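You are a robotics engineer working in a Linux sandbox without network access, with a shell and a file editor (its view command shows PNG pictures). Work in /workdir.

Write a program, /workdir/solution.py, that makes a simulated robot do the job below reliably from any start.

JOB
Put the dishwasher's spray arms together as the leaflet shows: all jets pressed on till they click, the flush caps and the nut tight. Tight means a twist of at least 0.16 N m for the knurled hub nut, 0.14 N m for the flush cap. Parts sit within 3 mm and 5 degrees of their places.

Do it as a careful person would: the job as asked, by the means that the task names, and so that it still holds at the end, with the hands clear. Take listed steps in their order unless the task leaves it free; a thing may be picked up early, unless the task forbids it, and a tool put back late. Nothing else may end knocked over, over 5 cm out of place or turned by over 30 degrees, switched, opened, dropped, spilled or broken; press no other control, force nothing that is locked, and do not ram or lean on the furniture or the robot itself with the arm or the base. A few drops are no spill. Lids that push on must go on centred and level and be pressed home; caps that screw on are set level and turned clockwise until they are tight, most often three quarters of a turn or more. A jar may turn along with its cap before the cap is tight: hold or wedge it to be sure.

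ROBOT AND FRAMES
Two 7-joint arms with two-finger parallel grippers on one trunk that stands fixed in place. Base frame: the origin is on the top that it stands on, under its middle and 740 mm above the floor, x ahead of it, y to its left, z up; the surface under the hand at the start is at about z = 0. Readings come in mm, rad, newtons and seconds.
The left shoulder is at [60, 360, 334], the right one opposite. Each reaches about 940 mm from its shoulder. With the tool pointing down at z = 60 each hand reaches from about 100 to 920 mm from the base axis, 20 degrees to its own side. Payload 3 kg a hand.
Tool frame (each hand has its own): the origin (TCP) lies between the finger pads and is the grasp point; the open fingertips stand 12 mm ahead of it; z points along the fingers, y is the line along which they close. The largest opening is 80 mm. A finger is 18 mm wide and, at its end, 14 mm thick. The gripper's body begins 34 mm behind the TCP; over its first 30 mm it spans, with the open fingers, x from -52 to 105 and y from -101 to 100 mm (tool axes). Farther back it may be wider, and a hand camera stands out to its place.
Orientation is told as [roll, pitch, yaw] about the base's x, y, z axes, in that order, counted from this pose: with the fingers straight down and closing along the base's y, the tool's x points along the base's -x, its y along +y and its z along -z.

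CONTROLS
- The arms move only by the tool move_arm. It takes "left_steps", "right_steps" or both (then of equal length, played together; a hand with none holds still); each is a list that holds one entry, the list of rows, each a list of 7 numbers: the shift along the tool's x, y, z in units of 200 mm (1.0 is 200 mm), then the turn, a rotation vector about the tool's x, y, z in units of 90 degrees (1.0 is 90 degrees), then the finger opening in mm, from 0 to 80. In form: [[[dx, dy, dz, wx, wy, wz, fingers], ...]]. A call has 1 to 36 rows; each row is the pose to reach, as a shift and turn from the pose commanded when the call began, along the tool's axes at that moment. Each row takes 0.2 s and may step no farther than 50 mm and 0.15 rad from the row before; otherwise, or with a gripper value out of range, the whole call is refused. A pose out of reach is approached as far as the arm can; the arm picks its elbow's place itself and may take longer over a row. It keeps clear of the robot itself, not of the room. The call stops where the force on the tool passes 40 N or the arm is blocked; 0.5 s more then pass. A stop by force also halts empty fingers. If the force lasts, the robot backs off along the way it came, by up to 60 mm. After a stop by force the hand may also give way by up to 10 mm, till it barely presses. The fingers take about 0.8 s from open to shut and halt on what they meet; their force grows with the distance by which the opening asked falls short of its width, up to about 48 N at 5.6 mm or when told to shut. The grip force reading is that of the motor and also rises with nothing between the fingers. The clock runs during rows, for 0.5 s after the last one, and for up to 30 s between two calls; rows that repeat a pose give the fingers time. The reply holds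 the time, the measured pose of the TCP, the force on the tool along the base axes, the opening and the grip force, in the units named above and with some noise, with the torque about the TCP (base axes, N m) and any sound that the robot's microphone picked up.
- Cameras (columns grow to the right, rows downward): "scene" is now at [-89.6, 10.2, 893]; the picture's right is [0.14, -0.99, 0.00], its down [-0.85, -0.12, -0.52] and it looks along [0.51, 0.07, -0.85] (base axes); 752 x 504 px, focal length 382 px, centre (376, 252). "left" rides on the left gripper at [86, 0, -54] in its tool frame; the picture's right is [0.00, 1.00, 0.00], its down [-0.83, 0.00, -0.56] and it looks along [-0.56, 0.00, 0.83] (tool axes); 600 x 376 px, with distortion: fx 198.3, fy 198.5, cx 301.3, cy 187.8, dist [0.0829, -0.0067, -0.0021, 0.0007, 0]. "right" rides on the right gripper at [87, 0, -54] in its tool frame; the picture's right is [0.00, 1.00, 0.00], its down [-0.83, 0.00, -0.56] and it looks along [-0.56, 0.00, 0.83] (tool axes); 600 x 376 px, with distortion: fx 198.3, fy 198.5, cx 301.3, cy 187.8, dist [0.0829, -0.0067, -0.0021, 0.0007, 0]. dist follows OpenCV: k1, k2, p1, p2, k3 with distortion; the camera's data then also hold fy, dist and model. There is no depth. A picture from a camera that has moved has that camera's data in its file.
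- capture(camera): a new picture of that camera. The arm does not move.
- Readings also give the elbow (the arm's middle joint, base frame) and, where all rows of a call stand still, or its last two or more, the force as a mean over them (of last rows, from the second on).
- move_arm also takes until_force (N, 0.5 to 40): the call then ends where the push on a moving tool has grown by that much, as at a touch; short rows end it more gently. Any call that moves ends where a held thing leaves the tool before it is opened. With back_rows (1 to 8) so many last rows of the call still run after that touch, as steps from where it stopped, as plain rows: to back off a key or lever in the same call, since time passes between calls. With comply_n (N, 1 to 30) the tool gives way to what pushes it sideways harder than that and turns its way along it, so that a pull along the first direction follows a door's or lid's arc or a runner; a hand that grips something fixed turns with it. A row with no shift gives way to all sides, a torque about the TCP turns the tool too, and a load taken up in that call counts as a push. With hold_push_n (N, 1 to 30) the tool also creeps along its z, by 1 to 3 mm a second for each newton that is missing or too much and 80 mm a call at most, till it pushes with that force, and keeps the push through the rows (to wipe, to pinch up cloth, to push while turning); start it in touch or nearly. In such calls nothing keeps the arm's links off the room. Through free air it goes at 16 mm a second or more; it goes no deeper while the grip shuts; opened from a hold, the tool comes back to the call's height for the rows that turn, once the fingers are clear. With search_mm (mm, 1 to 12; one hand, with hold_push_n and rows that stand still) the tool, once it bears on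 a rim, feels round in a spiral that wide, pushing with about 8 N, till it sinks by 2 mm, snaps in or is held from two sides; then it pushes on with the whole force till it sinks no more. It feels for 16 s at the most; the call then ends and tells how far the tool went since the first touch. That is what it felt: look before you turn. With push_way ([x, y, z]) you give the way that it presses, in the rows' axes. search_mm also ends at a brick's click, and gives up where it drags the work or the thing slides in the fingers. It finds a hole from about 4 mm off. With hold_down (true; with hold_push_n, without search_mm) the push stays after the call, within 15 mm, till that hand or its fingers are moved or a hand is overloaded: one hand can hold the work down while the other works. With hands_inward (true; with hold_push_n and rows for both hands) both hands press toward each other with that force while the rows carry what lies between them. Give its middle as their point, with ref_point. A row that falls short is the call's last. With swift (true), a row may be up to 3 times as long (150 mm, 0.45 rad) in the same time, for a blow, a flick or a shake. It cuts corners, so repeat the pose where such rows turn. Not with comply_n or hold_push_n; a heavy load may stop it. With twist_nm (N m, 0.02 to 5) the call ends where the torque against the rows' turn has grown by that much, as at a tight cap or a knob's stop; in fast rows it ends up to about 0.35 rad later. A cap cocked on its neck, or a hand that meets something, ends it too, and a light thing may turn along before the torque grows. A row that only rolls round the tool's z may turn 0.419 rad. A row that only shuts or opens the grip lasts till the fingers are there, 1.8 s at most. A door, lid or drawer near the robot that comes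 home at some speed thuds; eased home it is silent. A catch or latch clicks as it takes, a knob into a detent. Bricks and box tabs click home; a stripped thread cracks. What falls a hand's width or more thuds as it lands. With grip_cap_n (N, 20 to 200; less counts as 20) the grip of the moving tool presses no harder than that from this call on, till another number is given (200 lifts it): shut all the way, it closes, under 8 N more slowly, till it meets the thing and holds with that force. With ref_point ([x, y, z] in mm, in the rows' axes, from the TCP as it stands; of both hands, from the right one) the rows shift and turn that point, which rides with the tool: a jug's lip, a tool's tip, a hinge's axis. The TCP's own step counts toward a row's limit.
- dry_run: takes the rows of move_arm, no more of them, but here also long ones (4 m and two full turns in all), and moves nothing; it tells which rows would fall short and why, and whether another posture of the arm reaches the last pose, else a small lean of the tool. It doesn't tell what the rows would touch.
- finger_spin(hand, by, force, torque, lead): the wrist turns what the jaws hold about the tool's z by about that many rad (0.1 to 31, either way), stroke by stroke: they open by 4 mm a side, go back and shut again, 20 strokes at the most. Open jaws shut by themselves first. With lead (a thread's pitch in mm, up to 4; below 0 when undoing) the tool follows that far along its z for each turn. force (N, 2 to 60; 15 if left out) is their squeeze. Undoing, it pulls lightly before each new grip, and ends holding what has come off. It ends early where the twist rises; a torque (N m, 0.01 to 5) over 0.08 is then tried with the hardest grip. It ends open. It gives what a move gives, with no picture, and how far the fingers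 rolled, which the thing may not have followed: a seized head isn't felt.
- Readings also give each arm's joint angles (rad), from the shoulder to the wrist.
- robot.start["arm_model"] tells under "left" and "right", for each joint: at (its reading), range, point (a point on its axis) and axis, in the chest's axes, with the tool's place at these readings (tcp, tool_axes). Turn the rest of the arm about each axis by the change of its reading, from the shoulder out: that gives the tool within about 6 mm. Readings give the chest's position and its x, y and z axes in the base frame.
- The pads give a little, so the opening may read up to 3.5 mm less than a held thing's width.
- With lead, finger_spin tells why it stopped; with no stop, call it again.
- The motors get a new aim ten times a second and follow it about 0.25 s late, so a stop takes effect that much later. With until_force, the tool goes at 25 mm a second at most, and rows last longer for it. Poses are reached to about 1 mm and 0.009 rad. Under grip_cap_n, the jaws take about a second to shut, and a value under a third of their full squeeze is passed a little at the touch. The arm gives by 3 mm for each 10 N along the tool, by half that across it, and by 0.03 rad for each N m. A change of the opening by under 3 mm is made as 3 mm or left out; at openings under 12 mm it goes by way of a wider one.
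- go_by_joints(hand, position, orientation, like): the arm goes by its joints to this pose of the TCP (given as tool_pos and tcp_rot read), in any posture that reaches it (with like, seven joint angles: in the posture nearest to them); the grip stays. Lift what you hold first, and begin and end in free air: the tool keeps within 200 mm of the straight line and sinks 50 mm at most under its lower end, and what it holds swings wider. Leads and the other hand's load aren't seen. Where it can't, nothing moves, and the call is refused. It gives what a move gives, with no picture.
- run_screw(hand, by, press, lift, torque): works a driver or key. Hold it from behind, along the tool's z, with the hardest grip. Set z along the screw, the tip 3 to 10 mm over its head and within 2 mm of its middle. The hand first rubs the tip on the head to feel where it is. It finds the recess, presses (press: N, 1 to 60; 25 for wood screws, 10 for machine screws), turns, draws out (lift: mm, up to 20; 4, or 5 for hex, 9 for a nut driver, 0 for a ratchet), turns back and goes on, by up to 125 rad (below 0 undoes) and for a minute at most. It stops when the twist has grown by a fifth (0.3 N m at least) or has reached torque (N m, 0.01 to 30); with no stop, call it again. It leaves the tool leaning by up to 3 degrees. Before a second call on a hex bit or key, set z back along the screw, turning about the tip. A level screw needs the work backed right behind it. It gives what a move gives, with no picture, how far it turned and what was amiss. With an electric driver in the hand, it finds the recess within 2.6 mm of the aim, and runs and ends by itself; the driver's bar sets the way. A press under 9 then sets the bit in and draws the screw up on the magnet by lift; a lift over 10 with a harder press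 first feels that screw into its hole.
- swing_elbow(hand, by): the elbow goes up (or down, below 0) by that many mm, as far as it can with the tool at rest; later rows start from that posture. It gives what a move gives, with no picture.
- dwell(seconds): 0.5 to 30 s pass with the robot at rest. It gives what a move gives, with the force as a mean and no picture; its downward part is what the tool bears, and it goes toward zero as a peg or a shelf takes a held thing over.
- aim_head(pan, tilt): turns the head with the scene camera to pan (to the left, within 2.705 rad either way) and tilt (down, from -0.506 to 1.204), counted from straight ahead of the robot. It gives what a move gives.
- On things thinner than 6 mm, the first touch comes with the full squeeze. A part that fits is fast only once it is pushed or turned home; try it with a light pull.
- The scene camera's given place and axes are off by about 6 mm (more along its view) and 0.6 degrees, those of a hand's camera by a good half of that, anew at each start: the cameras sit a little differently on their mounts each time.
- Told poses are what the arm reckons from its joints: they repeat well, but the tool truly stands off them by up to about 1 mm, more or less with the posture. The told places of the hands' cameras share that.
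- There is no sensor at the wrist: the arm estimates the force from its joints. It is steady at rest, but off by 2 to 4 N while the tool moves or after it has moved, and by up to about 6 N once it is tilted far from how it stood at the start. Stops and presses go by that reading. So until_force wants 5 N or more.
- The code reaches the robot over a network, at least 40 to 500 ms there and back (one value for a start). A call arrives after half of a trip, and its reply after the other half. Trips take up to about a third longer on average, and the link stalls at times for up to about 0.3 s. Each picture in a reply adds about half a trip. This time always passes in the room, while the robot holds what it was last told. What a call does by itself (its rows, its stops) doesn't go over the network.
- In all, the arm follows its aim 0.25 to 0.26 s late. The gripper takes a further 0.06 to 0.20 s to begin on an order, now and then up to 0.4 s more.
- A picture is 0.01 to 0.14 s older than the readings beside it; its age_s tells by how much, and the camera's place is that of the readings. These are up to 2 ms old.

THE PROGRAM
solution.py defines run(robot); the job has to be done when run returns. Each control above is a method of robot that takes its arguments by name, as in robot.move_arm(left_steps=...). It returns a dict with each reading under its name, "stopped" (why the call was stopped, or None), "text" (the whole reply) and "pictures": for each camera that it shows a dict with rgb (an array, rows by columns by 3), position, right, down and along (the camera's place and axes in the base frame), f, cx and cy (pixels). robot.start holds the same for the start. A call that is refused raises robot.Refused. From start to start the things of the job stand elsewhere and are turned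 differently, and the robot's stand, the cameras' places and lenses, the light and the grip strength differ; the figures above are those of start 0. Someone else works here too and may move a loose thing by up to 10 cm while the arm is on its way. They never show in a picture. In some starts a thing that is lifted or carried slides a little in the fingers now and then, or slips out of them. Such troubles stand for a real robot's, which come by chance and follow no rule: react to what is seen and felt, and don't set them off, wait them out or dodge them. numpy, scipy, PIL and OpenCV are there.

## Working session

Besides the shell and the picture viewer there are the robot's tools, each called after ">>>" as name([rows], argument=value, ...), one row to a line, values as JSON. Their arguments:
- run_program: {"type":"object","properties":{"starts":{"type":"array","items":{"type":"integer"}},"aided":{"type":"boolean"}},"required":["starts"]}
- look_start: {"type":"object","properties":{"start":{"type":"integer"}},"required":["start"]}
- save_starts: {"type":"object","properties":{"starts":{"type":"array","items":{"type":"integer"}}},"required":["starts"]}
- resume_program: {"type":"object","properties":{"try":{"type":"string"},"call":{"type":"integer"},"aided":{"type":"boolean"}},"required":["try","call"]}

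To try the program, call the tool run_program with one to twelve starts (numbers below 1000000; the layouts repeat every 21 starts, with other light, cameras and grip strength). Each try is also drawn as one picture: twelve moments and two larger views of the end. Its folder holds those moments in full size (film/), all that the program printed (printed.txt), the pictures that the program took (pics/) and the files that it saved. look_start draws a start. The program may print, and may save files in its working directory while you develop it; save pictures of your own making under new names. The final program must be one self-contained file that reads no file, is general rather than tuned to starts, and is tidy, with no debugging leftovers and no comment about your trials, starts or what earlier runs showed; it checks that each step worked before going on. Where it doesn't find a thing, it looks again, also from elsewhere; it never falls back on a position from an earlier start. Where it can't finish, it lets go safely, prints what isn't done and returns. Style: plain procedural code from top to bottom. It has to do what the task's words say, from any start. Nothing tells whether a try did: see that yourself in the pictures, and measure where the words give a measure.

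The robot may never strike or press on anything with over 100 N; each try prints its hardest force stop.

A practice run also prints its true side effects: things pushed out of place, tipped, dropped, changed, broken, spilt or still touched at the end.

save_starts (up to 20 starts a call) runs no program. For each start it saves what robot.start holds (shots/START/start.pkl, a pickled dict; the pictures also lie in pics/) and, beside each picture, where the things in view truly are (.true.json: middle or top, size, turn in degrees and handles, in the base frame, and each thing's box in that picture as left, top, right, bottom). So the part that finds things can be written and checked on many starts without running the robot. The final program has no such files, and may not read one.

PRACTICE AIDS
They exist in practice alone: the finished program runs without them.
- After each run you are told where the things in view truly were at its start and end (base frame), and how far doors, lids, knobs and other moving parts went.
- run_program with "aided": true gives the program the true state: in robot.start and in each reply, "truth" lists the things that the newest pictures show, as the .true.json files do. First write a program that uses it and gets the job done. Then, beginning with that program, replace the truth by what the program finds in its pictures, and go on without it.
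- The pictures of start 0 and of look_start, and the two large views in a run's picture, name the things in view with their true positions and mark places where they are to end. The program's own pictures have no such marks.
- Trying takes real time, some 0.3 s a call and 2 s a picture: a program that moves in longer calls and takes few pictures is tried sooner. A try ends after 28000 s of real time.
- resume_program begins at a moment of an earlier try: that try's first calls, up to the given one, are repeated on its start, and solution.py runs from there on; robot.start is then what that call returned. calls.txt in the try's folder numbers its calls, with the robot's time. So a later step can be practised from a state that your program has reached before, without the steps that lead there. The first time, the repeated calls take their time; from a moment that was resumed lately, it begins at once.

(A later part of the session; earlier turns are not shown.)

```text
truly, at the end (base frame, mm): wash arm middle [478.0, 118.0, 34.0], turned 88.0 degrees; hub seal middle [478.0, 119.0, 30.0], turned -90.0 degrees; rinse arm middle [477.0, 118.0, 43.0], turned -93.0 degrees; bearing washer middle [477.0, 119.0, 50.0], turned -93.0 degrees; knurled hub nut middle [478.0, 118.0, 59.0], turned -90.0 degrees; blue wash jet middle [480.0, 188.0, 29.0], turned -91.0 degrees; blue wash jet middle [481.0, 230.0, 29.0], turned -97.0 degrees; blue wash jet middle [474.0, 6.0, 29.0], turned -91.0 degrees; blue wash jet middle [473.0, -36.0, 29.0], turned -83.0 degrees; blue wash jet middle [476.0, 48.0, 29.0], turned -91.0 degrees; blue wash jet middle [483.0, 272.0, 29.0], turned 78.0 degrees; flush cap middle [471.0, -90.0, 27.0], turned -90.0 degrees; flush cap middle [484.0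, 326.0, 27.0], turned -89.0 degrees; red rinse jet middle [353.0, 124.0, 56.0], turned -90.0 degrees; white rinse jet middle [405.0, 122.0, 56.0], turned -31.0 degrees; white rinse jet middle [549.0, 115.0, 56.0], turned -91.0 degrees
z=0.19 w=17.0 gf=41.2
[ 1053.3 #776] EVENT {'heard': 'snap'} [602.7, 114.2, 64.6] [-3.1, 0.5, 15.1] 17.0
[ 1054.9 #777] press  left {'left': '1.00', 'right': '0.98'} -> True p=[602.7 114.5  65.9] F=[2.7, -0.4, -1.5] Tz=0.02 w=17.0 gf=41.0
[ 1056.5 #778] fingers  left 25.00 -> None p=[602.7 114.8  66.4] F=[3.0, 0.0, -0.6] Tz=0.03 w=25.0 gf=0.1
[ 1061.1 #782] ===== press on the red jet at -124 mm (cpu 20)
[ 1063.4 #783] SWING right [-1.143, 0.405, 1.623, 2.937, 0.183, 0.023, 0.262] -> [-1.386, 0.103, 2.098, 2.813, 1.253, 0.26, -0.503] [352.2, -121.8, 122.7]
[ 1071.9 #790] closer red jet [498.02 509.98   4.  ] tri [498.11 510.11   4.17] 0.2
[ 1075.1 #791] lower  left [498.02 509.98  41.4 ] [0. 0. 0.] -> 0.20 p=[498.3 509.9  41.6] F=[3.3, 0.0, -1.2] Tz=0.02 w=25.0 gf=0.1
[ 1075.1 #792] closer red jet [498.02 509.98   4.  ] tri [497.92 509.91   4.66] 0.35
[ 1077.3 #793] lower  left [498.02 509.98  20.9 ] [0. 0. 0.] -> 0.20 p=[497.5 510.4  21.1] F=[1.9, 2.4, -1.5] Tz=0.09 w=25.0 gf=0.0
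[ 1078.4 #794] fingers  left 0 -> None p=[497.5 510.4  21.2] F=[2.0, 2.5, -1.2] Tz=0.09 w=17.3 gf=41.2
[ 1078.4 #794] grasp  left red jet [498.02 509.98   4.  ] [498.02 509.98  20.9 ] [0. 0. 0.] -> True 
[ 1082.8 #797] HELD red rinse jet true-assumed [-0.6  0.1 -0.5] tilt 0
[ 1082.8 #797] locate_arm  left 0 -> ({..},{..}) arm=[478.6 117.9] 87.9
[ 1084.5 #799] HELD red rinse jet true-assumed [-1.3 -0.7 -0. ] tilt 0
[ 1084.5 #799] check_load {..} left -> [ 0.11 -1.92] 
[ 1090.8 #801] lower  right [604.55 121.83  82.2 ] [0.   0.   0.45] -> 0.20 p=[604.3 120.9  82.4] F=[-1.5, -0.9, 0.5] Tz=-0.11 w=0.0 gf=31.1
[ 1093.8 #802] lower  left [354.13 123.24  75.2 ] [0. 0. 0.] -> 0.10 p=[354.1 122.8  75.3] F=[2.4, 0.7, -0.9] Tz=0.03 w=17.3 gf=41.2
[ 1094.6 #804] HELD red rinse jet true-assumed [-0.4  1.9 -0. ] tilt 0
[ 1096.4 #805] lower  left [354.13 123.24  66.2 ] [0. 0. 0.] -> 0.40 p=[353.7 123.3  66.6] F=[2.8, 1.6, 0.0] Tz=0.12 w=17.3 gf=40.7
[ 1100.6 #810] EVENT {'heard': 'snap'} [354.5, 121.9, 63.6] [-3.5, 1.0, 22.1] 17.3
[ 1101.6 #811] press  left {'left': '1.00', 'right': '0.98'} -> True p=[353.8 123.9  66.2] F=[3.3, 0.8, -1.4] Tz=0.11 w=17.3 gf=40.7
[ 1102.7 #812] fingers  left 25.30 -> None p=[353.8 123.9  66.3] F=[2.7, 1.5, -0.6] Tz=0.14 w=25.3 gf=0.1
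[ 1106.8 #816] ===== clear the hands (cpu 21)
[ 1111.4 #818] SWING right [-2.011, -0.592, 2.281, 2.066, 1.216, 0.927, -0.522] -> [-2.243, -0.48, 2.548, 2.082, 1.068, 0.799, -0.461] [605.5, -128.2, 132.2]
The spray arms are assembled.

start 31: the program ran to its end; ended at 1615 s after 924 calls; force stops 2, the hardest at 40 N; side effects: none; picture: runs/019_start31/film.png
truly, at the start (base frame, mm): wash arm middle [452.0, 121.0, 34.0], turned -85.0 degrees; hub seal middle [363.0, -264.0, 14.0], turned -92.0 degrees; rinse arm middle [477.0, -190.0, 15.0], turned -92.0 degrees; bearing washer middle [417.0, -265.0, 14.0], turned -92.0 degrees; knurled hub nut middle [475.0, -267.0, 11.0], turned -92.0 degrees; blue wash jet middle [325.0, 510.0, 13.0], turned -90.0 degrees; blue wash jet middle [323.0, 368.0, 9.0], turned 30.0 degrees; blue wash jet middle [383.0, 510.0, 13.0], turned -90.0 degrees; blue wash jet middle [369.0, 452.0, 13.0], turned 142.0 degrees; blue wash jet middle [440.0, 510.0, 13.0], turned -90.0 degrees; blue wash jet middle [517.0, 408.0, 13.0], turned 179.0 degrees; flush cap middle [534.0, -269.0, 11.0], turned -92.0 degrees; flush cap middle [592.0, -270.0, 11.0], turned -92.0 degrees; red rinse jet middle [498.0, 510.0, 13.0], turned -90.0 degrees; white rinse jet middle [403.0, 404.0, 13.0], turned -153.0 degrees; white rinse jet middle [555.0, 510.0, 13.0], turned -90.0 degrees
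truly, at the end (base frame, mm): wash arm middle [456.0, 115.0, 34.0], turned -85.0 degrees; hub seal middle [456.0, 115.0, 30.0], turned -91.0 degrees; rinse arm middle [456.0, 115.0, 43.0], turned -85.0 degrees; bearing washer middle [456.0, 115.0, 50.0], turned -91.0 degrees; knurled hub nut middle [456.0, 115.0, 59.0], turned -92.0 degrees; blue wash jet middle [461.0, 45.0, 29.0], turned -85.0 degrees; blue wash jet middle [450.0, 185.0, 29.0], turned 119.0 degrees; blue wash jet middle [465.0, 3.0, 29.0], turned -91.0 degrees; blue wash jet middle [469.0, -38.0, 29.0], turned 141.0 degrees; blue wash jet middle [442.0, 268.0, 29.0], turned -91.0 degrees; blue wash jet middle [446.0, 227.0, 29.0], turned 179.0 degrees; flush cap middle [473.0, -92.0, 27.0], turned -92.0 degrees; flush cap middle [438.0, 322.0, 27.0], turned -92.0 degrees; white rinse jet middle [384.0, 109.0, 56.0], turned -153.0 degrees; white rinse jet middle [555.0, 512.0, 13.0], turned -90.0 degrees; red rinse jet middle [587.0, 422.0, 13.0], turned -125.0 degrees
the measured one'} [578.9, -39.0, 124.0] [1.2, -0.1, -0.6] 0.0
press on the white jet at -72 mm: the right hand did not get to [ 582. -117.  123.]: stopped in row 8 (right hand): the arm was blocked (forearm on something outside); the commanded pose is now the measured one
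[ 1565.2 #899] SWING right [2.368, -1.346, -1.81, 2.046, -1.285, 0.833, 1.119] -> [2.852, -0.609, -2.351, 2.154, 0.007, 0.353, 0.342] [578.5, -38.8, 123.7]
[ 1570.4 #902] locate_arm  left 0 -> ({..},{..}) arm=[456.6 114.7] 94.8
[ 1580.8 #906] lower  right [582.05 133.75  72.7 ] [0.   0.   0.45] -> -0.10 p=[582.2 133.4  72.6] F=[0.5, -0.9, 0.1] Tz=0.26 w=0.0 gf=0.1
[ 1584.3 #908] lower  left [384.89 108.12  83.4 ] [0. 0. 0.] -> -0.10 p=[385.1 108.4  83.3] F=[0.5, -0.3, 2.1] Tz=0.0 w=0.0 gf=26.3
[ 1587.0 #909] lower  left [384.89 108.12  73.4 ] [0. 0. 0.] -> 3.20 p=[384.7 107.3  76.6] F=[0.1, 0.1, 2.4] Tz=0.09 w=0.0 gf=26.8
[ 1587.0 #909] feel_top  left [384.89 108.12  65.  ] 0 -> -0.80 p=[384.7 107.3  76.6] F=[0.1, 0.1, 2.4] Tz=0.09 w=0.0 gf=26.8
[ 1597.7 #917] press  left {'left': '1.00', 'right': '0.57'} -> False p=[384.3 108.1  76.7] F=[1.5, -0.6, 2.2] Tz=-0.01 w=0.0 gf=27.3
[ 1602.2 #919] EVENT {'stopped': 'stopped in row 8 (right hand): the arm was blocked (forearm on something outside); the commanded pose is now the measured one'} [580.1, -46.8, 123.8] [1.6, -1.6, 0.4] 0.0
press on the white jet at -72 mm: the right hand did not get to [ 582. -116.  123.]: stopped in row 8 (right hand): the arm was blocked (forearm on something outside); the commanded pose is now the measured one
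[ 1603.5 #920] SWING right [2.351, -1.351, -1.806, 2.051, -1.283, 0.843, 1.107] -> [2.363, -1.319, -1.826, 2.053, -1.248, 0.812, 1.094] [578.2, -44.0, 122.7]
[ 1605.7 #921] EVENT {'stopped': 'stopped in row 2 (right hand): the arm was blocked (forearm on something outside); the commanded pose is now the measured one'} [574.2, -34.9, 119.0] [1.2, -0.2, -0.9] 0.0
press on the white jet at -72 mm: the right hand did not get to [ 385. -265.  220.]: stopped in row 2 (right hand): the arm was blocked (forearm on something outside); the commanded pose is now the measured one
[ 1605.7 #921] ===== clear the hands (cpu 23)
[ 1611.6 #923] SWING right [2.396, -1.311, -1.834, 2.042, -1.248, 0.822, 1.114] -> [2.815, -0.649, -2.316, 2.143, -0.136, 0.374, 0.454] [574.3, -34.6, 119.6]
Not done: press on the white jet at -72 mm; press on the white jet at 72 mm; press on the red jet at 124 mm; press on the red jet at -124 mm

start 32: the program ran to its end; ended at 257 s after 205 calls; force stops 0; side effects: none; picture: runs/019_start32/film.png
truly, at the start (base frame, mm): wash arm middle [471.0, 68.0, 34.0], turned -92.0 degrees; hub seal middle [336.0, -308.0, 14.0], turned -89.0 degrees; rinse arm middle [446.0, -229.0, 15.0], turned -89.0 degrees; bearing washer middle [390.0, -307.0, 14.0], turned -89.0 degrees; knurled hub nut middle [448.0, -306.0, 11.0], turned -89.0 degrees; blue wash jet middle [325.0, 460.0, 13.0], turned -90.0 degrees; blue wash jet middle [437.0, 382.0, 13.0], turned 104.0 degrees; blue wash jet middle [383.0, 460.0, 13.0], turned -90.0 degrees; blue wash jet middle [370.0, 317.0, 9.0], turned 82.0 degrees; blue wash jet middle [440.0, 460.0, 13.0], turned -90.0 degrees; blue wash jet middle [533.0, 409.0, 13.0], turned -171.0 degrees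; flush cap middle [508.0, -305.0, 11.0], turned -89.0 degrees; flush cap middle [566.0, -304.0, 11.0], turned -89.0 degrees; red rinse jet middle [498.0, 460.0, 13.0], turned -90.0 degrees; white rinse jet middle [554.0, 297.0, 9.0], turned -125.0 degrees; white rinse jet middle [555.0, 460.0, 13.0], turned -90.0 degrees
truly, at the end (base frame, mm): wash arm middle [470.0, 69.0, 34.0], turned -92.0 degrees; hub seal middle [336.0, -308.0, 14.0], turned -89.0 degrees; rinse arm middle [446.0, -229.0, 15.0], turned -89.0 degrees; bearing washer middle [390.0, -307.0, 14.0], turned -89.0 degrees; knurled hub nut middle [448.0, -306.0, 11.0], turned -89.0 degrees; blue wash jet middle [325.0, 459.0, 13.0], turned -91.0 degrees; blue wash jet middle [464.0, -85.0, 29.0], turned 104.0 degrees; blue wash jet middle [468.0, -1.0, 29.0], turned -91.0 degrees; blue wash jet middle [370.0, 317.0, 9.0], turned 82.0 degrees; blue wash jet middle [466.0, -43.0, 29.0], turned -89.0 degrees; blue wash jet middle [533.0, 409.0, 13.0], turned -171.0 degrees; flush cap middle [508.0, -305.0, 11.0], turned -89.0 degrees; flush cap middle [566.0, -304.0, 11.0], turned -89.0 degrees; red rinse jet middle [498.0, 460.0, 13.0], turned -90.0 degrees; white rinse jet middle [554.0, 297.0, 9.0], turned -125.0 degrees; white rinse jet middle [555.0, 460.0, 13.0], turned -90.0 degrees
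.5, 459.0, 59.5] [-1.0, 2.0, 1.3] 28.8
while clearing the hands: the left hand did not get to [324. 459. 110.]: out of reach
[  253.4 #201] EVENT {'reach': 'ched as far as the arm can: row 1 (row 1: joint 4 at its end (1 is at the shoulder); short by 15.0 mm and 0.0 rad)[[-1.169, 0.059, 0.665, 3.033, -0.461, 0.082, -0.049], [0.539, -0.555, -0.443, 2.885, -0.328, 0.799, 0.387]]'} [324.5, 459.0, 59.6] [-1.1, 1.7, 1.3] 28.8
while clearing the hands: the left hand did not get to [324. 459. 110.]: out of reach
[  254.3 #202] EVENT {'reach': 'ched as far as the arm can: row 1 (row 1: joint 4 at its end (1 is at the shoulder); short by 15.0 mm and 0.0 rad)[[-1.169, 0.059, 0.665, 3.033, -0.461, 0.082, -0.049], [0.539, -0.555, -0.443, 2.885, -0.328, 0.799, 0.387]]'} [324.5, 459.0, 59.5] [-1.0, 1.9, 1.2] 28.8
clear the hands: the left hand did not get to [324. 459. 110.]: out of reach
[  255.3 #203] EVENT {'reach': 'ched as far as the arm can: row 1 (row 1: joint 4 at its end (1 is at the shoulder); short by 15.0 mm and 0.0 rad)[[-1.169, 0.059, 0.665, 3.033, -0.461, 0.082, -0.049], [0.539, -0.555, -0.443, 2.885, -0.328, 0.799, 0.387]]'} [324.5, 459.0, 59.6] [-0.8, 1.8, 1.4] 28.8
while clearing the hands: the left hand did not get to [324. 459. 110.]: out of reach
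[  256.3 #204] EVENT {'reach': 'ched as far as the arm can: row 1 (row 1: joint 4 at its end (1 is at the shoulder); short by 15.0 mm and 0.0 rad)[[-1.169, 0.059, 0.665, 3.033, -0.461, 0.082, -0.049], [0.539, -0.555, -0.443, 2.885, -0.328, 0.799, 0.387]]'} [324.5, 459.0, 59.5] [-0.9, 1.7, 1.4] 28.8
while clearing the hands: the left hand did not get to [324. 459. 110.]: out of reach
[  257.2 #205] EVENT {'reach': 'ched as far as the arm can: row 1 (row 1: joint 4 at its end (1 is at the shoulder); short by 15.0 mm and 0.0 rad)[[-1.169, 0.059, 0.665, 3.033, -0.461, 0.082, -0.049], [0.539, -0.555, -0.443, 2.885, -0.328, 0.799, 0.387]]'} [324.5, 459.0, 59.6] [-0.6, 1.7, 1.5] 28.8
while clearing the hands: the left hand did not get to [324. 459. 110.]: out of reach
Not done: press on the blue jet at 70 mm; press on the blue jet at 112 mm; press on the blue jet at 154 mm; put on the right flush cap; tighten the right flush cap; put on the left flush cap; tighten the left flush cap; put on the hub seal; put on the rinse arm; put on the washer; put on the hub nut; tighten the hub nut; press on the white jet at -72 mm; press on the white jet at 72 mm; press on the red jet at 124 mm; press on the red jet at -124 mm

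start 33: the program ran to its end; ended at 1305 s after 951 calls; force stops 0; side effects: none; picture: runs/019_start33/film.png
truly, at the start (base frame, mm): wash arm middle [492.0, 120.0, 34.0], turned -91.0 degrees; hub seal middle [361.0, -264.0, 14.0], turned -87.0 degrees; rinse arm middle [469.0, -182.0, 15.0], turned -87.0 degrees; bearing washer middle [415.0, -262.0, 14.0], turned -87.0 degrees; knurled hub nut middle [473.0, -259.0, 11.0], turned -87.0 degrees; blue wash jet middle [325.0, 510.0, 13.0], turned -90.0 degrees; blue wash jet middle [394.0, 459.0, 13.0], turned 30.0 degrees; blue wash jet middle [383.0, 510.0, 13.0], turned -90.0 degrees; blue wash jet middle [576.0, 270.0, 9.0], turned -134.0 degrees; blue wash jet middle [440.0, 510.0, 13.0], turned -90.0 degrees; blue wash jet middle [440.0, 440.0, 13.0], turned -90.0 degrees; flush cap middle [533.0, -256.0, 11.0], turned -87.0 degrees; flush cap middle [591.0, -254.0, 11.0], turned -87.0 degrees; red rinse jet middle [498.0, 510.0, 13.0], turned -90.0 degrees; white rinse jet middle [335.0, 366.0, 9.0], turned 175.0 degrees; white rinse jet middle [555.0, 510.0, 13.0], turned -90.0 degrees
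truly, at the end (base frame, mm): wash arm middle [495.0, 119.0, 34.0], turned -91.0 degrees; hub seal middle [496.0, 119.0, 30.0], turned -87.0 degrees; rinse arm middle [496.0, 119.0, 43.0], turned -92.0 degrees; bearing washer middle [495.0, 119.0, 50.0], turned -88.0 degrees; knurled hub nut middle [495.0, 119.0, 59.0], turned -87.0 degrees; blue wash jet middle [497.0, 231.0, 29.0], turned -90.0 degrees; blue wash jet middle [493.0, -35.0, 29.0], turned 29.0 degrees; blue wash jet middle [496.0, 189.0, 29.0], turned -89.0 degrees; blue wash jet middle [498.0, 273.0, 29.0], turned -134.0 degrees; blue wash jet middle [494.0, 49.0, 29.0], turned -90.0 degrees; blue wash jet middle [493.0, 7.0, 29.0], turned -90.0 degrees; flush cap middle [492.0, -89.0, 27.0], turned -87.0 degrees; flush cap middle [498.0, 327.0, 27.0], turned -87.0 degrees; red rinse jet middle [620.0, 115.0, 56.0], turned -90.0 degrees; white rinse jet middle [424.0, 121.0, 56.0], turned -97.0 degrees; white rinse jet middle [568.0, 117.0, 56.0], turned -87.0 degrees
ssumed [ 0.3  0.3 -0.4] tilt 0
[ 1239.8 #900] lower  left [619.18 114.72  65.8 ] [0. 0. 0.] -> 0.00 p=[619.6 114.5  65.8] F=[2.2, 4.1, 2.5] Tz=-0.24 w=17.3 gf=43.9
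[ 1243.1 #904] EVENT {'heard': 'snap'} [619.9, 114.3, 64.5] [-3.0, 7.6, 17.7] 17.3
[ 1244.0 #905] press  left {'left': '1.00', 'right': '0.98'} -> True p=[619.3 114.5  65.3] F=[3.9, 4.3, 1.2] Tz=-0.21 w=17.3 gf=44.7
[ 1245.0 #906] fingers  left 25.30 -> None p=[619.1 114.4  66.2] F=[2.3, 3.2, 1.1] Tz=-0.26 w=25.2 gf=0.0
[ 1249.2 #910] ===== press on the red jet at -124 mm (cpu 23)
[ 1250.4 #911] SWING right [1.361, -0.016, -0.672, 2.759, 1.306, 0.346, -0.555] -> [1.361, -0.016, -0.672, 2.759, 1.306, 0.346, -0.555] [368.4, -118.4, 122.0]
[ 1260.1 #918] closer red jet [570.94 406.4    4.  ] tri [570.81 406.51   4.19] 0.28
[ 1264.4 #919] lower  left [570.94 406.4   41.4 ] [0. 0. 0.] -> -0.60 p=[571.1 405.3  40.8] F=[1.0, 1.6, 2.6] Tz=-0.04 w=25.2 gf=0.2
[ 1265.2 #921] closer red jet [570.94 406.4    4.  ] tri [570.53 406.56   4.67] 0.39
[ 1269.1 #923] lower  left [570.94 406.4   20.9 ] [0. 0. 0.] -> 3.10 p=[571.3 406.4  24. ] F=[1.1, 0.4, 3.5] Tz=-0.18 w=25.2 gf=0.6
[ 1271.0 #925] fingers  left 0 -> None p=[571.2 406.6  25. ] F=[1.4, 0.1, 1.8] Tz=-0.19 w=17.0 gf=43.7
[ 1271.0 #925] grasp  left red jet [570.94 406.4    4.  ] [570.94 406.4   20.9 ] [0. 0. 0.] -> True 
[ 1274.7 #928] HELD red rinse jet true-assumed [124.4  -4.1 -42. ] tilt 0
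[ 1274.7 #928] locate_arm  left 0 -> ({..},{..}) arm=[495.3 119.8] 89.3
[ 1276.5 #930] HELD red rinse jet true-assumed [248.3  -7.7 -55.2] tilt 0
[ 1276.5 #930] check_load {..} left -> [2.01 0.49] 
[ 1281.8 #932] lower  right [621.22 124.12  82.2 ] [0.   0.   0.45] -> 0.00 p=[621.9 124.   82.2] F=[-1.5, -3.2, 3.0] Tz=-0.04 w=0.0 gf=34.1
[ 1284.7 #933] lower  left [371.56 122.31  79.  ] [0. 0. 0.] -> -0.20 p=[371.7 121.9  78.8] F=[0.5, 1.6, 3.0] Tz=-0.14 w=17.0 gf=44.2
[ 1285.5 #935] HELD red rinse jet true-assumed [247.7  -7.5  -9.7] tilt 0
[ 1287.3 #936] lower  left [371.56 122.31  70.  ] [0. 0. 0.] -> 0.50 p=[371.1 122.3  70.5] F=[0.1, -0.3, 3.2] Tz=-0.09 w=17.0 gf=44.1
[ 1293.3 #943] EVENT {'heard': 'snap'} [371.9, 120.4, 67.4] [-6.6, 0.4, 28.3] 17.0
[ 1294.1 #944] press  left {'left': '1.00', 'right': '0.98'} -> True p=[371.9 122.4  69.8] F=[1.6, -1.6, 1.1] Tz=-0.1 w=17.0 gf=43.8
[ 1295.2 #945] fingers  left 25.00 -> None p=[371.7 122.5  70.5] F=[0.7, -1.0, 1.8] Tz=-0.13 w=24.8 gf=0.2
[ 1299.3 #949] ===== clear the hands (cpu 23)
The spray arms are assembled.

start 34: the program ran to its end; ended at 1327 s after 929 calls; force stops 0; side effects: none; picture: runs/019_start34/film.png
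truly, at the start (base frame, mm): wash arm middle [425.0, 9.0, 34.0], turned -95.0 degrees; hub seal middle [377.0, -372.0, 14.0], turned -89.0 degrees; rinse arm middle [487.0, -293.0, 15.0], turned -89.0 degrees; bearing washer middle [431.0, -371.0, 14.0], turned -89.0 degrees; knurled hub nut middle [489.0, -370.0, 11.0], turned -89.0 degrees; blue wash jet middle [339.0, 413.0, 13.0], turned -88.0 degrees; blue wash jet middle [407.0, 348.0, 13.0], turned 157.0 degrees; blue wash jet middle [396.0, 415.0, 13.0], turned -88.0 degrees; blue wash jet middle [455.0, 281.0, 9.0], turned 146.0 degrees; blue wash jet middle [453.0, 418.0, 13.0], turned -88.0 degrees; blue wash jet middle [597.0, 252.0, 9.0], turned -11.0 degrees; flush cap middle [549.0, -368.0, 11.0], turned -89.0 degrees; flush cap middle [607.0, -367.0, 11.0], turned -89.0 degrees; red rinse jet middle [511.0, 420.0, 13.0], turned -88.0 degrees; white rinse jet middle [558.0, 225.0, 9.0], turned 116.0 degrees; white rinse jet middle [568.0, 423.0, 13.0], turned -88.0 degrees
truly, at the end (base frame, mm): wash arm middle [423.0, 8.0, 34.0], turned -96.0 degrees; hub seal middle [423.0, 8.0, 30.0], turned -88.0 degrees; rinse arm middle [422.0, 8.0, 43.0], turned -96.0 degrees; bearing washer middle [423.0, 9.0, 50.0], turned -88.0 degrees; knurled hub nut middle [423.0, 8.0, 59.0], turned -88.0 degrees; blue wash jet middle [434.0, 120.0, 29.0], turned -88.0 degrees; blue wash jet middle [408.0, -145.0, 29.0], turned 156.0 degrees; blue wash jet middle [430.0, 78.0, 29.0], turned -93.0 degrees; blue wash jet middle [416.0, -61.0, 29.0], turned -124.0 degrees; blue wash jet middle [412.0, -103.0, 29.0], turned -87.0 degrees; blue wash jet middle [439.0, 162.0, 29.0], turned -12.0 degrees; flush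 cap middle [402.0, -199.0, 27.0], turned -89.0 degrees; flush cap middle [444.0, 215.0, 27.0], turned -88.0 degrees; white rinse jet middle [299.0, -131.0, 9.0], turned 117.0 degrees; white rinse jet middle [351.0, 16.0, 56.0], turned -87.0 degrees; grey jet tray middle [455.0, 383.0, 6.0], turned -88.0 degrees
truly, parts that move: salad spinner lid turns from 0 (shut) to 105 (open) degrees: -0 at the start, -0 to -0 on the way, -0 at the end; salad spinner basket turns from 0 (shut) to 360 (open) degrees: -0 at the start, -0 to -0 on the way, -0 at the end
6, 0.4] Tz=-0.05 w=17.3 gf=36.1
[ 1286.6 #902] fingers  left 25.30 -> None p=[ 299.2 -130.7   16. ] F=[-0.3, -0.8, -1.1] Tz=-0.02 w=25.3 gf=0.0
[ 1291.6 #909] closer white jet [ 299.43 -132.07    0.  ] tri [ 299.11 -132.12    0.58] 0.09
[ 1295.2 #910] lower  left [ 299.43 -132.07   37.4 ] [0. 0. 0.] -> -1.40 p=[ 299.1 -131.7   36. ] F=[-0.1, -0.2, -1.2] Tz=-0.07 w=25.3 gf=0.0
[ 1296.2 #912] closer white jet [ 299.43 -132.07    0.  ] tri [ 298.96 -132.01    0.93] 0.27
[ 1298.7 #913] lower  left [ 299.43 -132.07   16.9 ] [0. 0. 0.] -> -0.30 p=[ 299.4 -132.5   16.6] F=[-0.5, -0.8, -0.3] Tz=0.03 w=25.3 gf=0.0
[ 1300.0 #914] fingers  left 0 -> None p=[ 299.4 -132.5   16.7] F=[-0.5, -0.8, -0.3] Tz=0.03 w=17.3 gf=36.2
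[ 1300.0 #914] grasp  left white jet [ 299.43 -132.07    0.  ] [ 299.43 -132.07   16.9 ] [0. 0. 0.] -> True 
[ 1303.3 #917] HELD white rinse jet true-assumed [-0.3 -0.1 -0.6] tilt 0
[ 1303.3 #917] locate_arm  left 0 -> ({..},{..}) arm=[423.2   7.4] 84.1
[ 1304.9 #919] HELD white rinse jet true-assumed [-0.1 -0.6  0.4] tilt 0
[ 1304.9 #919] check_load {..} left -> [ 0.71 -0.61] 
[ 1307.3 #920] EVENT {'reach': 'ached as far as the arm can: row 5 (row 5: joint 4 at its end (1 is at the shoulder); short by 38.0 mm and 0.087 rad)[[0.749, 0.365, -0.056, 2.173, 0.035, 0.604, 0.668], [-0.775, -1.143, 1.328, 3.033, 1.569, 1.41, -0.737]]'} [316.0, -249.9, 140.8] [1.1, -0.1, -1.8] 0.0
[ 1308.6 #921] EVENT {'reach': 'ached as far as the arm can: row 2 (row 2: joint 4 at its end (1 is at the shoulder); short by 24.0 mm and 0.0 rad)[[0.749, 0.365, -0.056, 2.173, 0.035, 0.606, 0.667], [-0.757, -0.763, 1.29, 3.032, 1.59, 1.108, -0.855]]'} [311.7, -240.8, 117.0] [1.4, 0.5, -1.4] 0.0
press on the white jet at 72 mm: the right hand did not get to [ 298. -222.  123.]: out of reach
[ 1309.8 #922] SWING right [-0.757, -0.763, 1.29, 3.032, 1.59, 1.108, -0.855] -> [-0.667, -0.602, 1.171, 3.033, 1.524, 0.944, -0.853] [311.6, -241.0, 117.0]
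[ 1318.4 #925] lower  left [ 298.91 -131.21   26.7 ] [0. 0. 0.] -> 0.50 p=[ 299.4 -131.6   27.2] F=[0.7, 0.5, -1.3] Tz=-0.02 w=17.3 gf=36.1
[ 1320.5 #926] lower  left [ 298.91 -131.21   15.2 ] [0. 0. 0.] -> 1.70 p=[ 299.3 -131.8   16.9] F=[-0.4, 1.5, 4.0] Tz=-0.01 w=17.3 gf=35.6
[ 1322.0 #927] fingers  left 25.30 -> None p=[ 299.3 -131.7   16.8] F=[-0.2, 0.8, -0.2] Tz=-0.02 w=25.3 gf=0.1
[ 1323.3 #928] ===== clear the hands (cpu 25)
Not done: press on the white jet at 72 mm; press on the red jet at 124 mm; press on the red jet at -124 mm
```

```bash
cd /workdir; cat > ev.sh <<'E'
#!/bin/bash
# setbacks per run
for d in "$@"; do echo "=== $d"; grep -v '^\[' $d/printed.txt | cut -c1-190 | sed -E 's/\[[-0-9. ]+\]/[..]/' | uniq -c; done
E
chmod +x ev.sh; ./ev.sh runs/019_*
```

```text
=== runs/019_start0
      1 press on the white jet at 72 mm: the white jet has slid in the fingers [..]
      1 The spray arms are assembled.
=== runs/019_start15
      1 press on the blue jet at -70 mm: the blue jet slipped out of the fingers
      7 press on the blue jet at -70 mm: the blue jet does not go on
      1 Not done: press on the blue jet at -70 mm; press on the blue jet at 70 mm; press on the blue jet at 112 mm; press on the blue jet at 154 mm; put on the right flush cap; tighten the right flu
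=== runs/019_start25
      8 press on the white jet at 72 mm: the right hand did not get to [..]: out of reach
      1 Not done: press on the white jet at 72 mm; press on the red jet at 124 mm; press on the red jet at -124 mm
=== runs/019_start26
      3 press on the white jet at 72 mm: the white jet is no longer where it was seen
      1 The spray arms are assembled.
=== runs/019_start27
      1 press on the blue jet at 112 mm: the blue jet is no longer where it was seen
      1 press on the blue jet at 112 mm: the blue jet slipped out of the fingers
      6 press on the blue jet at 112 mm: the blue jet does not go on
      1 Not done: press on the blue jet at 112 mm; press on the blue jet at 154 mm; put on the right flush cap; tighten the right flush cap; put on the left flush cap; tighten the left flush cap; pu
=== runs/019_start28
      1 put on the rinse arm: the right hand did not get to [..]: out of reach
      1 The spray arms are assembled.
=== runs/019_start3
      1 press on the blue jet at 154 mm: the blue jet is no longer where it was seen
      1 put on the hub seal: its top is 18.1 mm off the height it should have
      1 put on the hub seal: its top is 18.6 mm off the height it should have
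      1 put on the hub seal: its top is 17.6 mm off the height it should have
      1 put on the hub seal: its top is 18.8 mm off the height it should have
      1 put on the hub seal: its top is 18.1 mm off the height it should have
      1 The spray arms are assembled.
=== runs/019_start31
      1 press on the blue jet at -70 mm: the blue jet is no longer where it was seen
      1 press on the blue jet at 70 mm: the blue jet has slid in the fingers [..]
      1 press on the white jet at -72 mm: the right hand did not get to [..]: stopped in row 5 (right hand): the arm was blocked (forearm on something outside); the commanded pose is 
      2 press on the white jet at -72 mm: the right hand did not get to [..]: stopped in row 8 (right hand): the arm was blocked (forearm on something outside); the commanded pose is 
      1 press on the white jet at -72 mm: the right hand did not get to [..]: stopped in row 8 (right hand): the force on the tool passed its limit at 40 N (the readings are from afte
      1 press on the white jet at -72 mm: the right hand did not get to [..]: stopped in row 2 (right hand): the arm was blocked; the commanded pose is now the measured one
      2 press on the white jet at -72 mm: the right hand did not get to [..]: stopped in row 8 (right hand): the arm was blocked (forearm on something outside); the commanded pose is 
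      1 press on the white jet at -72 mm: the right hand did not get to [..]: stopped in row 2 (right hand): the arm was blocked (forearm on something outside); the commanded pose is 
      1 Not done: press on the white jet at -72 mm; press on the white jet at 72 mm; press on the red jet at 124 mm; press on the red jet at -124 mm
=== runs/019_start32
      1 press on the blue jet at 70 mm: the left hand did not get to [..]: out of reach
      3 while clearing the hands: the left hand did not get to [..]: out of reach
      1 press on the blue jet at 70 mm: the left hand did not get to [..]: out of reach
      3 while clearing the hands: the left hand did not get to [..]: out of reach
      1 press on the blue jet at 70 mm: the left hand did not get to [..]: out of reach
      3 while clearing the hands: the left hand did not get to [..]: out of reach
      1 press on the blue jet at 70 mm: the left hand did not get to [..]: out of reach
      3 while clearing the hands: the left hand did not get to [..]: out of reach
      1 press on the blue jet at 70 mm: the left hand did not get to [..]: out of reach
      3 while clearing the hands: the left hand did not get to [..]: out of reach
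      1 press on the blue jet at 70 mm: the left hand did not get to [..]: out of reach
      3 while clearing the hands: the left hand did not get to [..]: out of reach
      1 press on the blue jet at 70 mm: the left hand did not get to [..]: out of reach
      3 while clearing the hands: the left hand did not get to [..]: out of reach
      1 press on the blue jet at 70 mm: the left hand did not get to [..]: out of reach
      3 while clearing the hands: the left hand did not get to [..]: out of reach
      1 clear the hands: the left hand did not get to [..]: out of reach
      3 while clearing the hands: the left hand did not get to [..]: out of reach
      1 clear the hands: the left hand did not get to [..]: out of reach
      3 while clearing the hands: the left hand did not get to [..]: out of reach
      1 clear the hands: the left hand did not get to [..]: out of reach
      3 while clearing the hands: the left hand did not get to [..]: out of reach
      1 clear the hands: the left hand did not get to [..]: out of reach
      3 while clearing the hands: the left hand did not get to [..]: out of reach
      1 clear the hands: the left hand did not get to [..]: out of reach
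      3 while clearing the hands: the left hand did not get to [..]: out of reach
      1 clear the hands: the left hand did not get to [..]: out of reach
      3 while clearing the hands: the left hand did not get to [..]: out of reach
      1 clear the hands: the left hand did not get to [..]: out of reach
      3 while clearing the hands: the left hand did not get to [..]: out of reach
      1 clear the hands: the left hand did not get to [..]: out of reach
      3 while clearing the hands: the left hand did not get to [..]: out of reach
      1 Not done: press on the blue jet at 70 mm; press on the blue jet at 112 mm; press on the blue jet at 154 mm; put on the right flush cap; tighten the right flush cap; put on the left flush cap
=== runs/019_start33
      1 press on the white jet at -72 mm: the left hand did not get to [..]: out of reach
      1 press on the white jet at 72 mm: the white jet has slid in the fingers [..]
      1 press on the white jet at 72 mm: the white jet has slid in the fingers None
      1 press on the white jet at 72 mm: the white jet has slid in the fingers [..]
      1 The spray arms are assembled.
=== runs/019_start34
      1 press on the blue jet at -112 mm: the blue jet is no longer where it was seen
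      1 press on the blue jet at 70 mm: the grip missed the blue jet
      8 press on the white jet at 72 mm: the right hand did not get to [..]: out of reach
      1 Not done: press on the white jet at 72 mm; press on the red jet at 124 mm; press on the red jet at -124 mm
=== runs/019_start8
      1 press on the blue jet at -154 mm: the blue jet is no longer where it was seen
      7 put on the washer: the washer has slid in the fingers [..]
      1 The spray arms are assembled.
```

```bash
cd /workdir && grep -B22 -A14 "slipped out" runs/019_start15/printed.txt | cut -c1-220; echo; echo ------; grep -B24 -A10 "slipped out" runs/019_start27/printed.txt | cut -c1-220
```

```text
[  115.8 #81] grasp  left blue jet [438.96 410.63   4.  ] [438.96 410.63  20.9 ] [0. 0. 0.] -> True 
[  120.9 #84] HELD blue wash jet true-assumed [0.8 0.3 0.3] tilt 0
[  120.9 #84] locate_arm  left -112 -> ({..},{..}) arm=[446.4  17.7] 84.6
[  120.9 #84] check_load {..} left -> [1.36 0.7 ] 
[  125.2 #85] lower  left [436.34 -94.42  47.1 ] [0. 0. 0.] -> -0.20 p=[437.2 -94.3  46.9] F=[-0.2, -0.9, -0.4] Tz=0.05 w=19.7 gf=41.0
[  126.1 #87] HELD blue wash jet true-assumed [ 0.3 -1.4  0. ] tilt 1
[  128.2 #88] lower  left [436.34 -94.42  38.1 ] [0. 0. 0.] -> 0.90 p=[436.2 -94.2  39. ] F=[0.2, -0.1, -0.5] Tz=-0.03 w=19.7 gf=40.5
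[  134.6 #95] EVENT {'heard': 'snap'} [437.0, -94.7, 37.0] [-5.9, 7.4, 24.9] 19.7
[  135.5 #96] press  left {'left': '1.00'} -> True p=[435.6 -94.6  37. ] F=[-0.4, 0.1, -4.6] Tz=-0.07 w=19.7 gf=41.1
[  137.1 #97] fingers  left 27.70 -> None p=[436.  -94.8  37. ] F=[-0.7, -0.1, -0.1] Tz=-0.06 w=27.6 gf=0.0
[  138.4 #99] locate_arm  left -112 -> ({..},{..}) arm=[446.   17.6] 84.5
[  138.4 #99] ===== press on the blue jet at -70 mm (cpu 8)
[  146.2 #105] closer blue jet [381.43 410.68   4.  ] tri [381.2  410.66   4.27] 0.04
[  149.7 #106] lower  left [381.43 410.68  41.4 ] [0. 0. 0.] -> -0.40 p=[382.4 411.1  41. ] F=[0.5, 1.4, 0.6] Tz=0.1 w=27.6 gf=0.0
[  150.6 #108] closer blue jet [381.43 410.68   4.  ] tri [381.11 410.69   4.6 ] 0.16
[  153.2 #109] lower  left [381.43 410.68  20.9 ] [0. 0. 0.] -> -0.20 p=[381.2 410.8  20.7] F=[1.1, -0.4, 0.5] Tz=0.08 w=27.6 gf=0.0
[  154.5 #110] fingers  left 0 -> None p=[381.2 410.9  20.9] F=[1.2, -0.4, 0.8] Tz=0.1 w=19.9 gf=41.3
[  154.5 #110] grasp  left blue jet [381.43 410.68   4.  ] [381.43 410.68  20.9 ] [0. 0. 0.] -> True 
[  159.7 #113] HELD blue wash jet true-assumed [ 0.2 -0.9 -0.4] tilt 0
[  159.7 #113] locate_arm  left -70 -> ({..},{..}) arm=[446.1  17.3] 84.5
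[  159.7 #113] check_load {..} left -> [0.99 0.21] 
[  162.4 #114] EVENT {'stopped': 'stopped in row 7 (left hand): the held thing left the tool; the commanded pose is now the measured one'} [437.9, -52.9, 80.7] [1.0, 0.7, 0.1] 0.0
press on the blue jet at -70 mm: the blue jet slipped out of the fingers
[  177.2 #128] SWING left [0.302, 0.845, 0.873, 1.705, -0.764, 0.97, 1.468] -> [0.304, 0.843, 0.873, 1.707, -0.761, 0.969, 1.468] [400.1, -211.8, 129.9]
[  182.0 #131] SWING left [-0.276, 0.639, 0.937, 2.065, -0.723, 0.803, 1.098] -> [0.405, 0.4, 0.227, 2.105, -0.138, 0.648, 0.721] [529.3, 16.5, 130.9]
[  194.2 #143] closer blue jet [439.   278.82   0.  ] tri [438.85 278.76   0.45] 0.21
[  197.8 #144] lower  left [439.   278.82  37.4 ] [0. 0. 0.] -> 0.00 p=[438.9 278.8  37.4] F=[0.8, -0.1, 0.1] Tz=0.04 w=29.0 gf=0.0
[  197.8 #145] closer blue jet [439.   278.82   0.  ] tri [439.09 278.98   0.07] 0.24
[  201.6 #147] lower  left [439.   278.82  16.9 ] [0. 0. 0.] -> 7.60 p=[439.1 278.3  24.5] F=[1.3, 0.0, 0.3] Tz=-0.1 w=29.0 gf=0.0
[  202.6 #148] grasp  left blue jet [439.   278.82   0.  ] [439.   278.82  16.9 ] [0. 0. 0.] -> False 
[  209.9 #151] lower  left [439.   274.32  16.9 ] [-1.57  0.    0.  ] -> -0.30 p=[438.2 274.1  16.6] F=[1.0, -0.7, 0.0] Tz=0.0 w=29.0 gf=0.0
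[  211.2 #152] fingers  left 0 -> None p=[438.2 274.3  16.7] F=[0.9, -0.6, 0.2] Tz=0.0 w=19.9 gf=40.3
[  211.2 #152] grasp  left blue jet [439.   278.82   0.  ] [439.   274.32  16.9 ] [-1.57  0.    0.  ] -> True 
[  217.1 #155] HELD blue wash jet true-assumed [0.1 0.4 0.2] tilt 0
[  217.1 #155] locate_arm  left -70 -> ({..},{..}) arm=[445.9  17.3] 84.5
[  217.1 #155] check_load {..} left -> [0.04 0.91] 
[  222.9 #157] lower  left [443.65 -53.26  46.7 ] [0. 0. 0.] -> 7.00 p=[443.9 -52.8  53.7] F=[-0.5, 0.3, 1.3] Tz=0.0 w=19.9 gf=41.2

------
[  201.6 #154] locate_arm  left 70 -> ({..},{..}) arm=[447.9 107.2] 93.8
[  201.6 #154] check_load {..} left -> [0.42 0.13] 
[  205.7 #155] lower  left [442.88 177.22  47.1 ] [0. 0. 0.] -> -0.60 p=[441.9 177.5  46.5] F=[-0.4, 0.9, -0.5] Tz=0.01 w=19.9 gf=47.1
[  209.0 #160] HELD blue wash jet true-assumed [-1.6 -0.2 -0.4] tilt 0
[  212.1 #162] lower  left [442.88 177.22  38.1 ] [0. 0. 0.] -> 0.40 p=[442.4 177.5  38.5] F=[-0.4, 0.3, 0.4] Tz=-0.01 w=19.9 gf=47.4
[  212.9 #163] EVENT {'heard': 'snap'} [442.7, 177.5, 36.7] [-3.6, 1.3, 11.0] 19.9
[  213.7 #164] press  left {'left': '1.00'} -> True p=[442.5 177.6  36.7] F=[-0.5, -0.3, -1.6] Tz=-0.06 w=19.9 gf=46.8
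[  214.7 #165] fingers  left 27.90 -> None p=[442.7 177.5  38.1] F=[-0.2, 0.5, -0.2] Tz=-0.03 w=27.9 gf=0.1
[  216.0 #167] locate_arm  left 70 -> ({..},{..}) arm=[447.2 106.8] 94.1
[  216.0 #167] ===== press on the blue jet at 112 mm (cpu 10)
[  217.5 #168] SWING left [-0.293, 0.127, 0.698, 2.651, -0.213, 0.398, 0.597] -> [-0.291, 0.129, 0.696, 2.649, -0.216, 0.4, 0.6] [442.2, 177.6, 110.0]
[  225.6 #175] SWING left [-0.347, -0.171, 0.651, 2.875, 0.258, 0.421, 0.056] -> [-0.349, -0.171, 0.651, 2.875, 0.257, 0.421, 0.056] [400.2, 277.2, 129.8]
[  227.8 #178] SWING left [-0.312, -0.124, 0.761, 2.824, 0.197, 0.417, 0.271] -> [-0.311, -0.124, 0.757, 2.824, 0.204, 0.415, 0.264] [400.1, 217.3, 129.6]
press on the blue jet at 112 mm: the blue jet is no longer where it was seen
[  240.7 #190] closer blue jet [527.58 502.94   4.  ] tri [526.49 502.83   5.24] 0.26
[  244.1 #191] lower  left [527.58 502.94  41.4 ] [0. 0. 0.] -> -0.40 p=[527.1 503.1  41. ] F=[-0.2, 2.4, 1.1] Tz=0.0 w=27.9 gf=0.0
[  246.6 #195] closer blue jet [527.58 502.94   4.  ] tri [526.58 502.94   5.09] 0.28
[  248.8 #196] lower  left [527.58 502.94  20.9 ] [0. 0. 0.] -> 0.10 p=[527.2 503.4  21. ] F=[-1.3, 1.1, -0.7] Tz=-0.12 w=27.9 gf=0.1
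[  250.0 #197] fingers  left 0 -> None p=[527.4 503.6  21.2] F=[-1.3, 0.8, -0.8] Tz=-0.14 w=19.7 gf=47.1
[  250.0 #197] grasp  left blue jet [527.58 502.94   4.  ] [527.58 502.94  20.9 ] [0. 0. 0.] -> True 
[  253.8 #200] HELD blue wash jet true-assumed [-1.2  0.7 -0.2] tilt 0
[  253.8 #200] locate_arm  left 112 -> ({..},{..}) arm=[447.3 106.5] 94.1
[  253.8 #200] check_load {..} left -> [ 0.91 -0.37] 
[  256.4 #201] EVENT {'stopped': 'stopped in row 8 (left hand): the held thing left the tool; the commanded pose is now the measured one'} [439.2, 218.8, 78.2] [0.1, 0.9, -0.1] 0.0
press on the blue jet at 112 mm: the blue jet slipped out of the fingers
[  258.3 #203] SWING left [-0.38, 0.077, 0.709, 2.712, -0.136, 0.374, 0.456] -> [-0.38, 0.079, 0.707, 2.71, -0.14, 0.375, 0.459] [439.0, 219.0, 109.5]
[  260.9 #206] SWING left [-0.384, -0.01, 0.744, 2.71, 0.019, 0.44, 0.337] -> [-0.384, -0.01, 0.744, 2.71, 0.019, 0.44, 0.337] [439.9, 218.5, 130.7]
[  263.0 #209] SWING left [-0.307, 0.073, 0.775, 2.634, -0.119, 0.463, 0.578] -> [-0.309, 0.072, 0.777, 2.635, -0.112, 0.461, 0.569] [439.1, 159.4, 129.7]
[  266.4 #212] SWING left [-0.332, -0.169, 0.639, 2.878, 0.253, 0.415, 0.072] -> [-0.332, -0.169, 0.639, 2.878, 0.253, 0.415, 0.072] [399.8, 275.5, 129.7]
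[  268.6 #215] SWING left [-0.295, -0.126, 0.745, 2.824, 0.192, 0.414, 0.265] -> [-0.291, -0.126, 0.742, 2.824, 0.199, 0.412, 0.258] [400.3, 216.4, 130.4]
[  271.4 #218] SWING left [-0.492, 0.201, 0.639, 2.473, -0.239, 0.518, 0.344] -> [-0.492, 0.201, 0.637, 2.475, -0.237, 0.517, 0.344] [529.7, 277.2, 129.7]
[  273.5 #221] SWING left [-0.374, 0.243, 0.642, 2.423, -0.283, 0.543, 0.501] -> [-0.375, 0.243, 0.646, 2.423, -0.279, 0.541, 0.496] [530.4, 215.8, 130.2]
[  274.7 #223] closer blue jet [541.82 254.36   0.  ] tri [540.95 254.28   1.11] 0.14
[  278.1 #224] lower  left [541.82 254.36  37.4 ] [0. 0. 0.] -> 0.10 p=[542.2 255.3  37.5] F=[0.7, 1.1, -0.3] Tz=0.03 w=29.0 gf=0.1
[  280.6 #228] closer blue jet [541.82 254.36   0.  ] tri [540.9  254.28   1.19] 0.13
```

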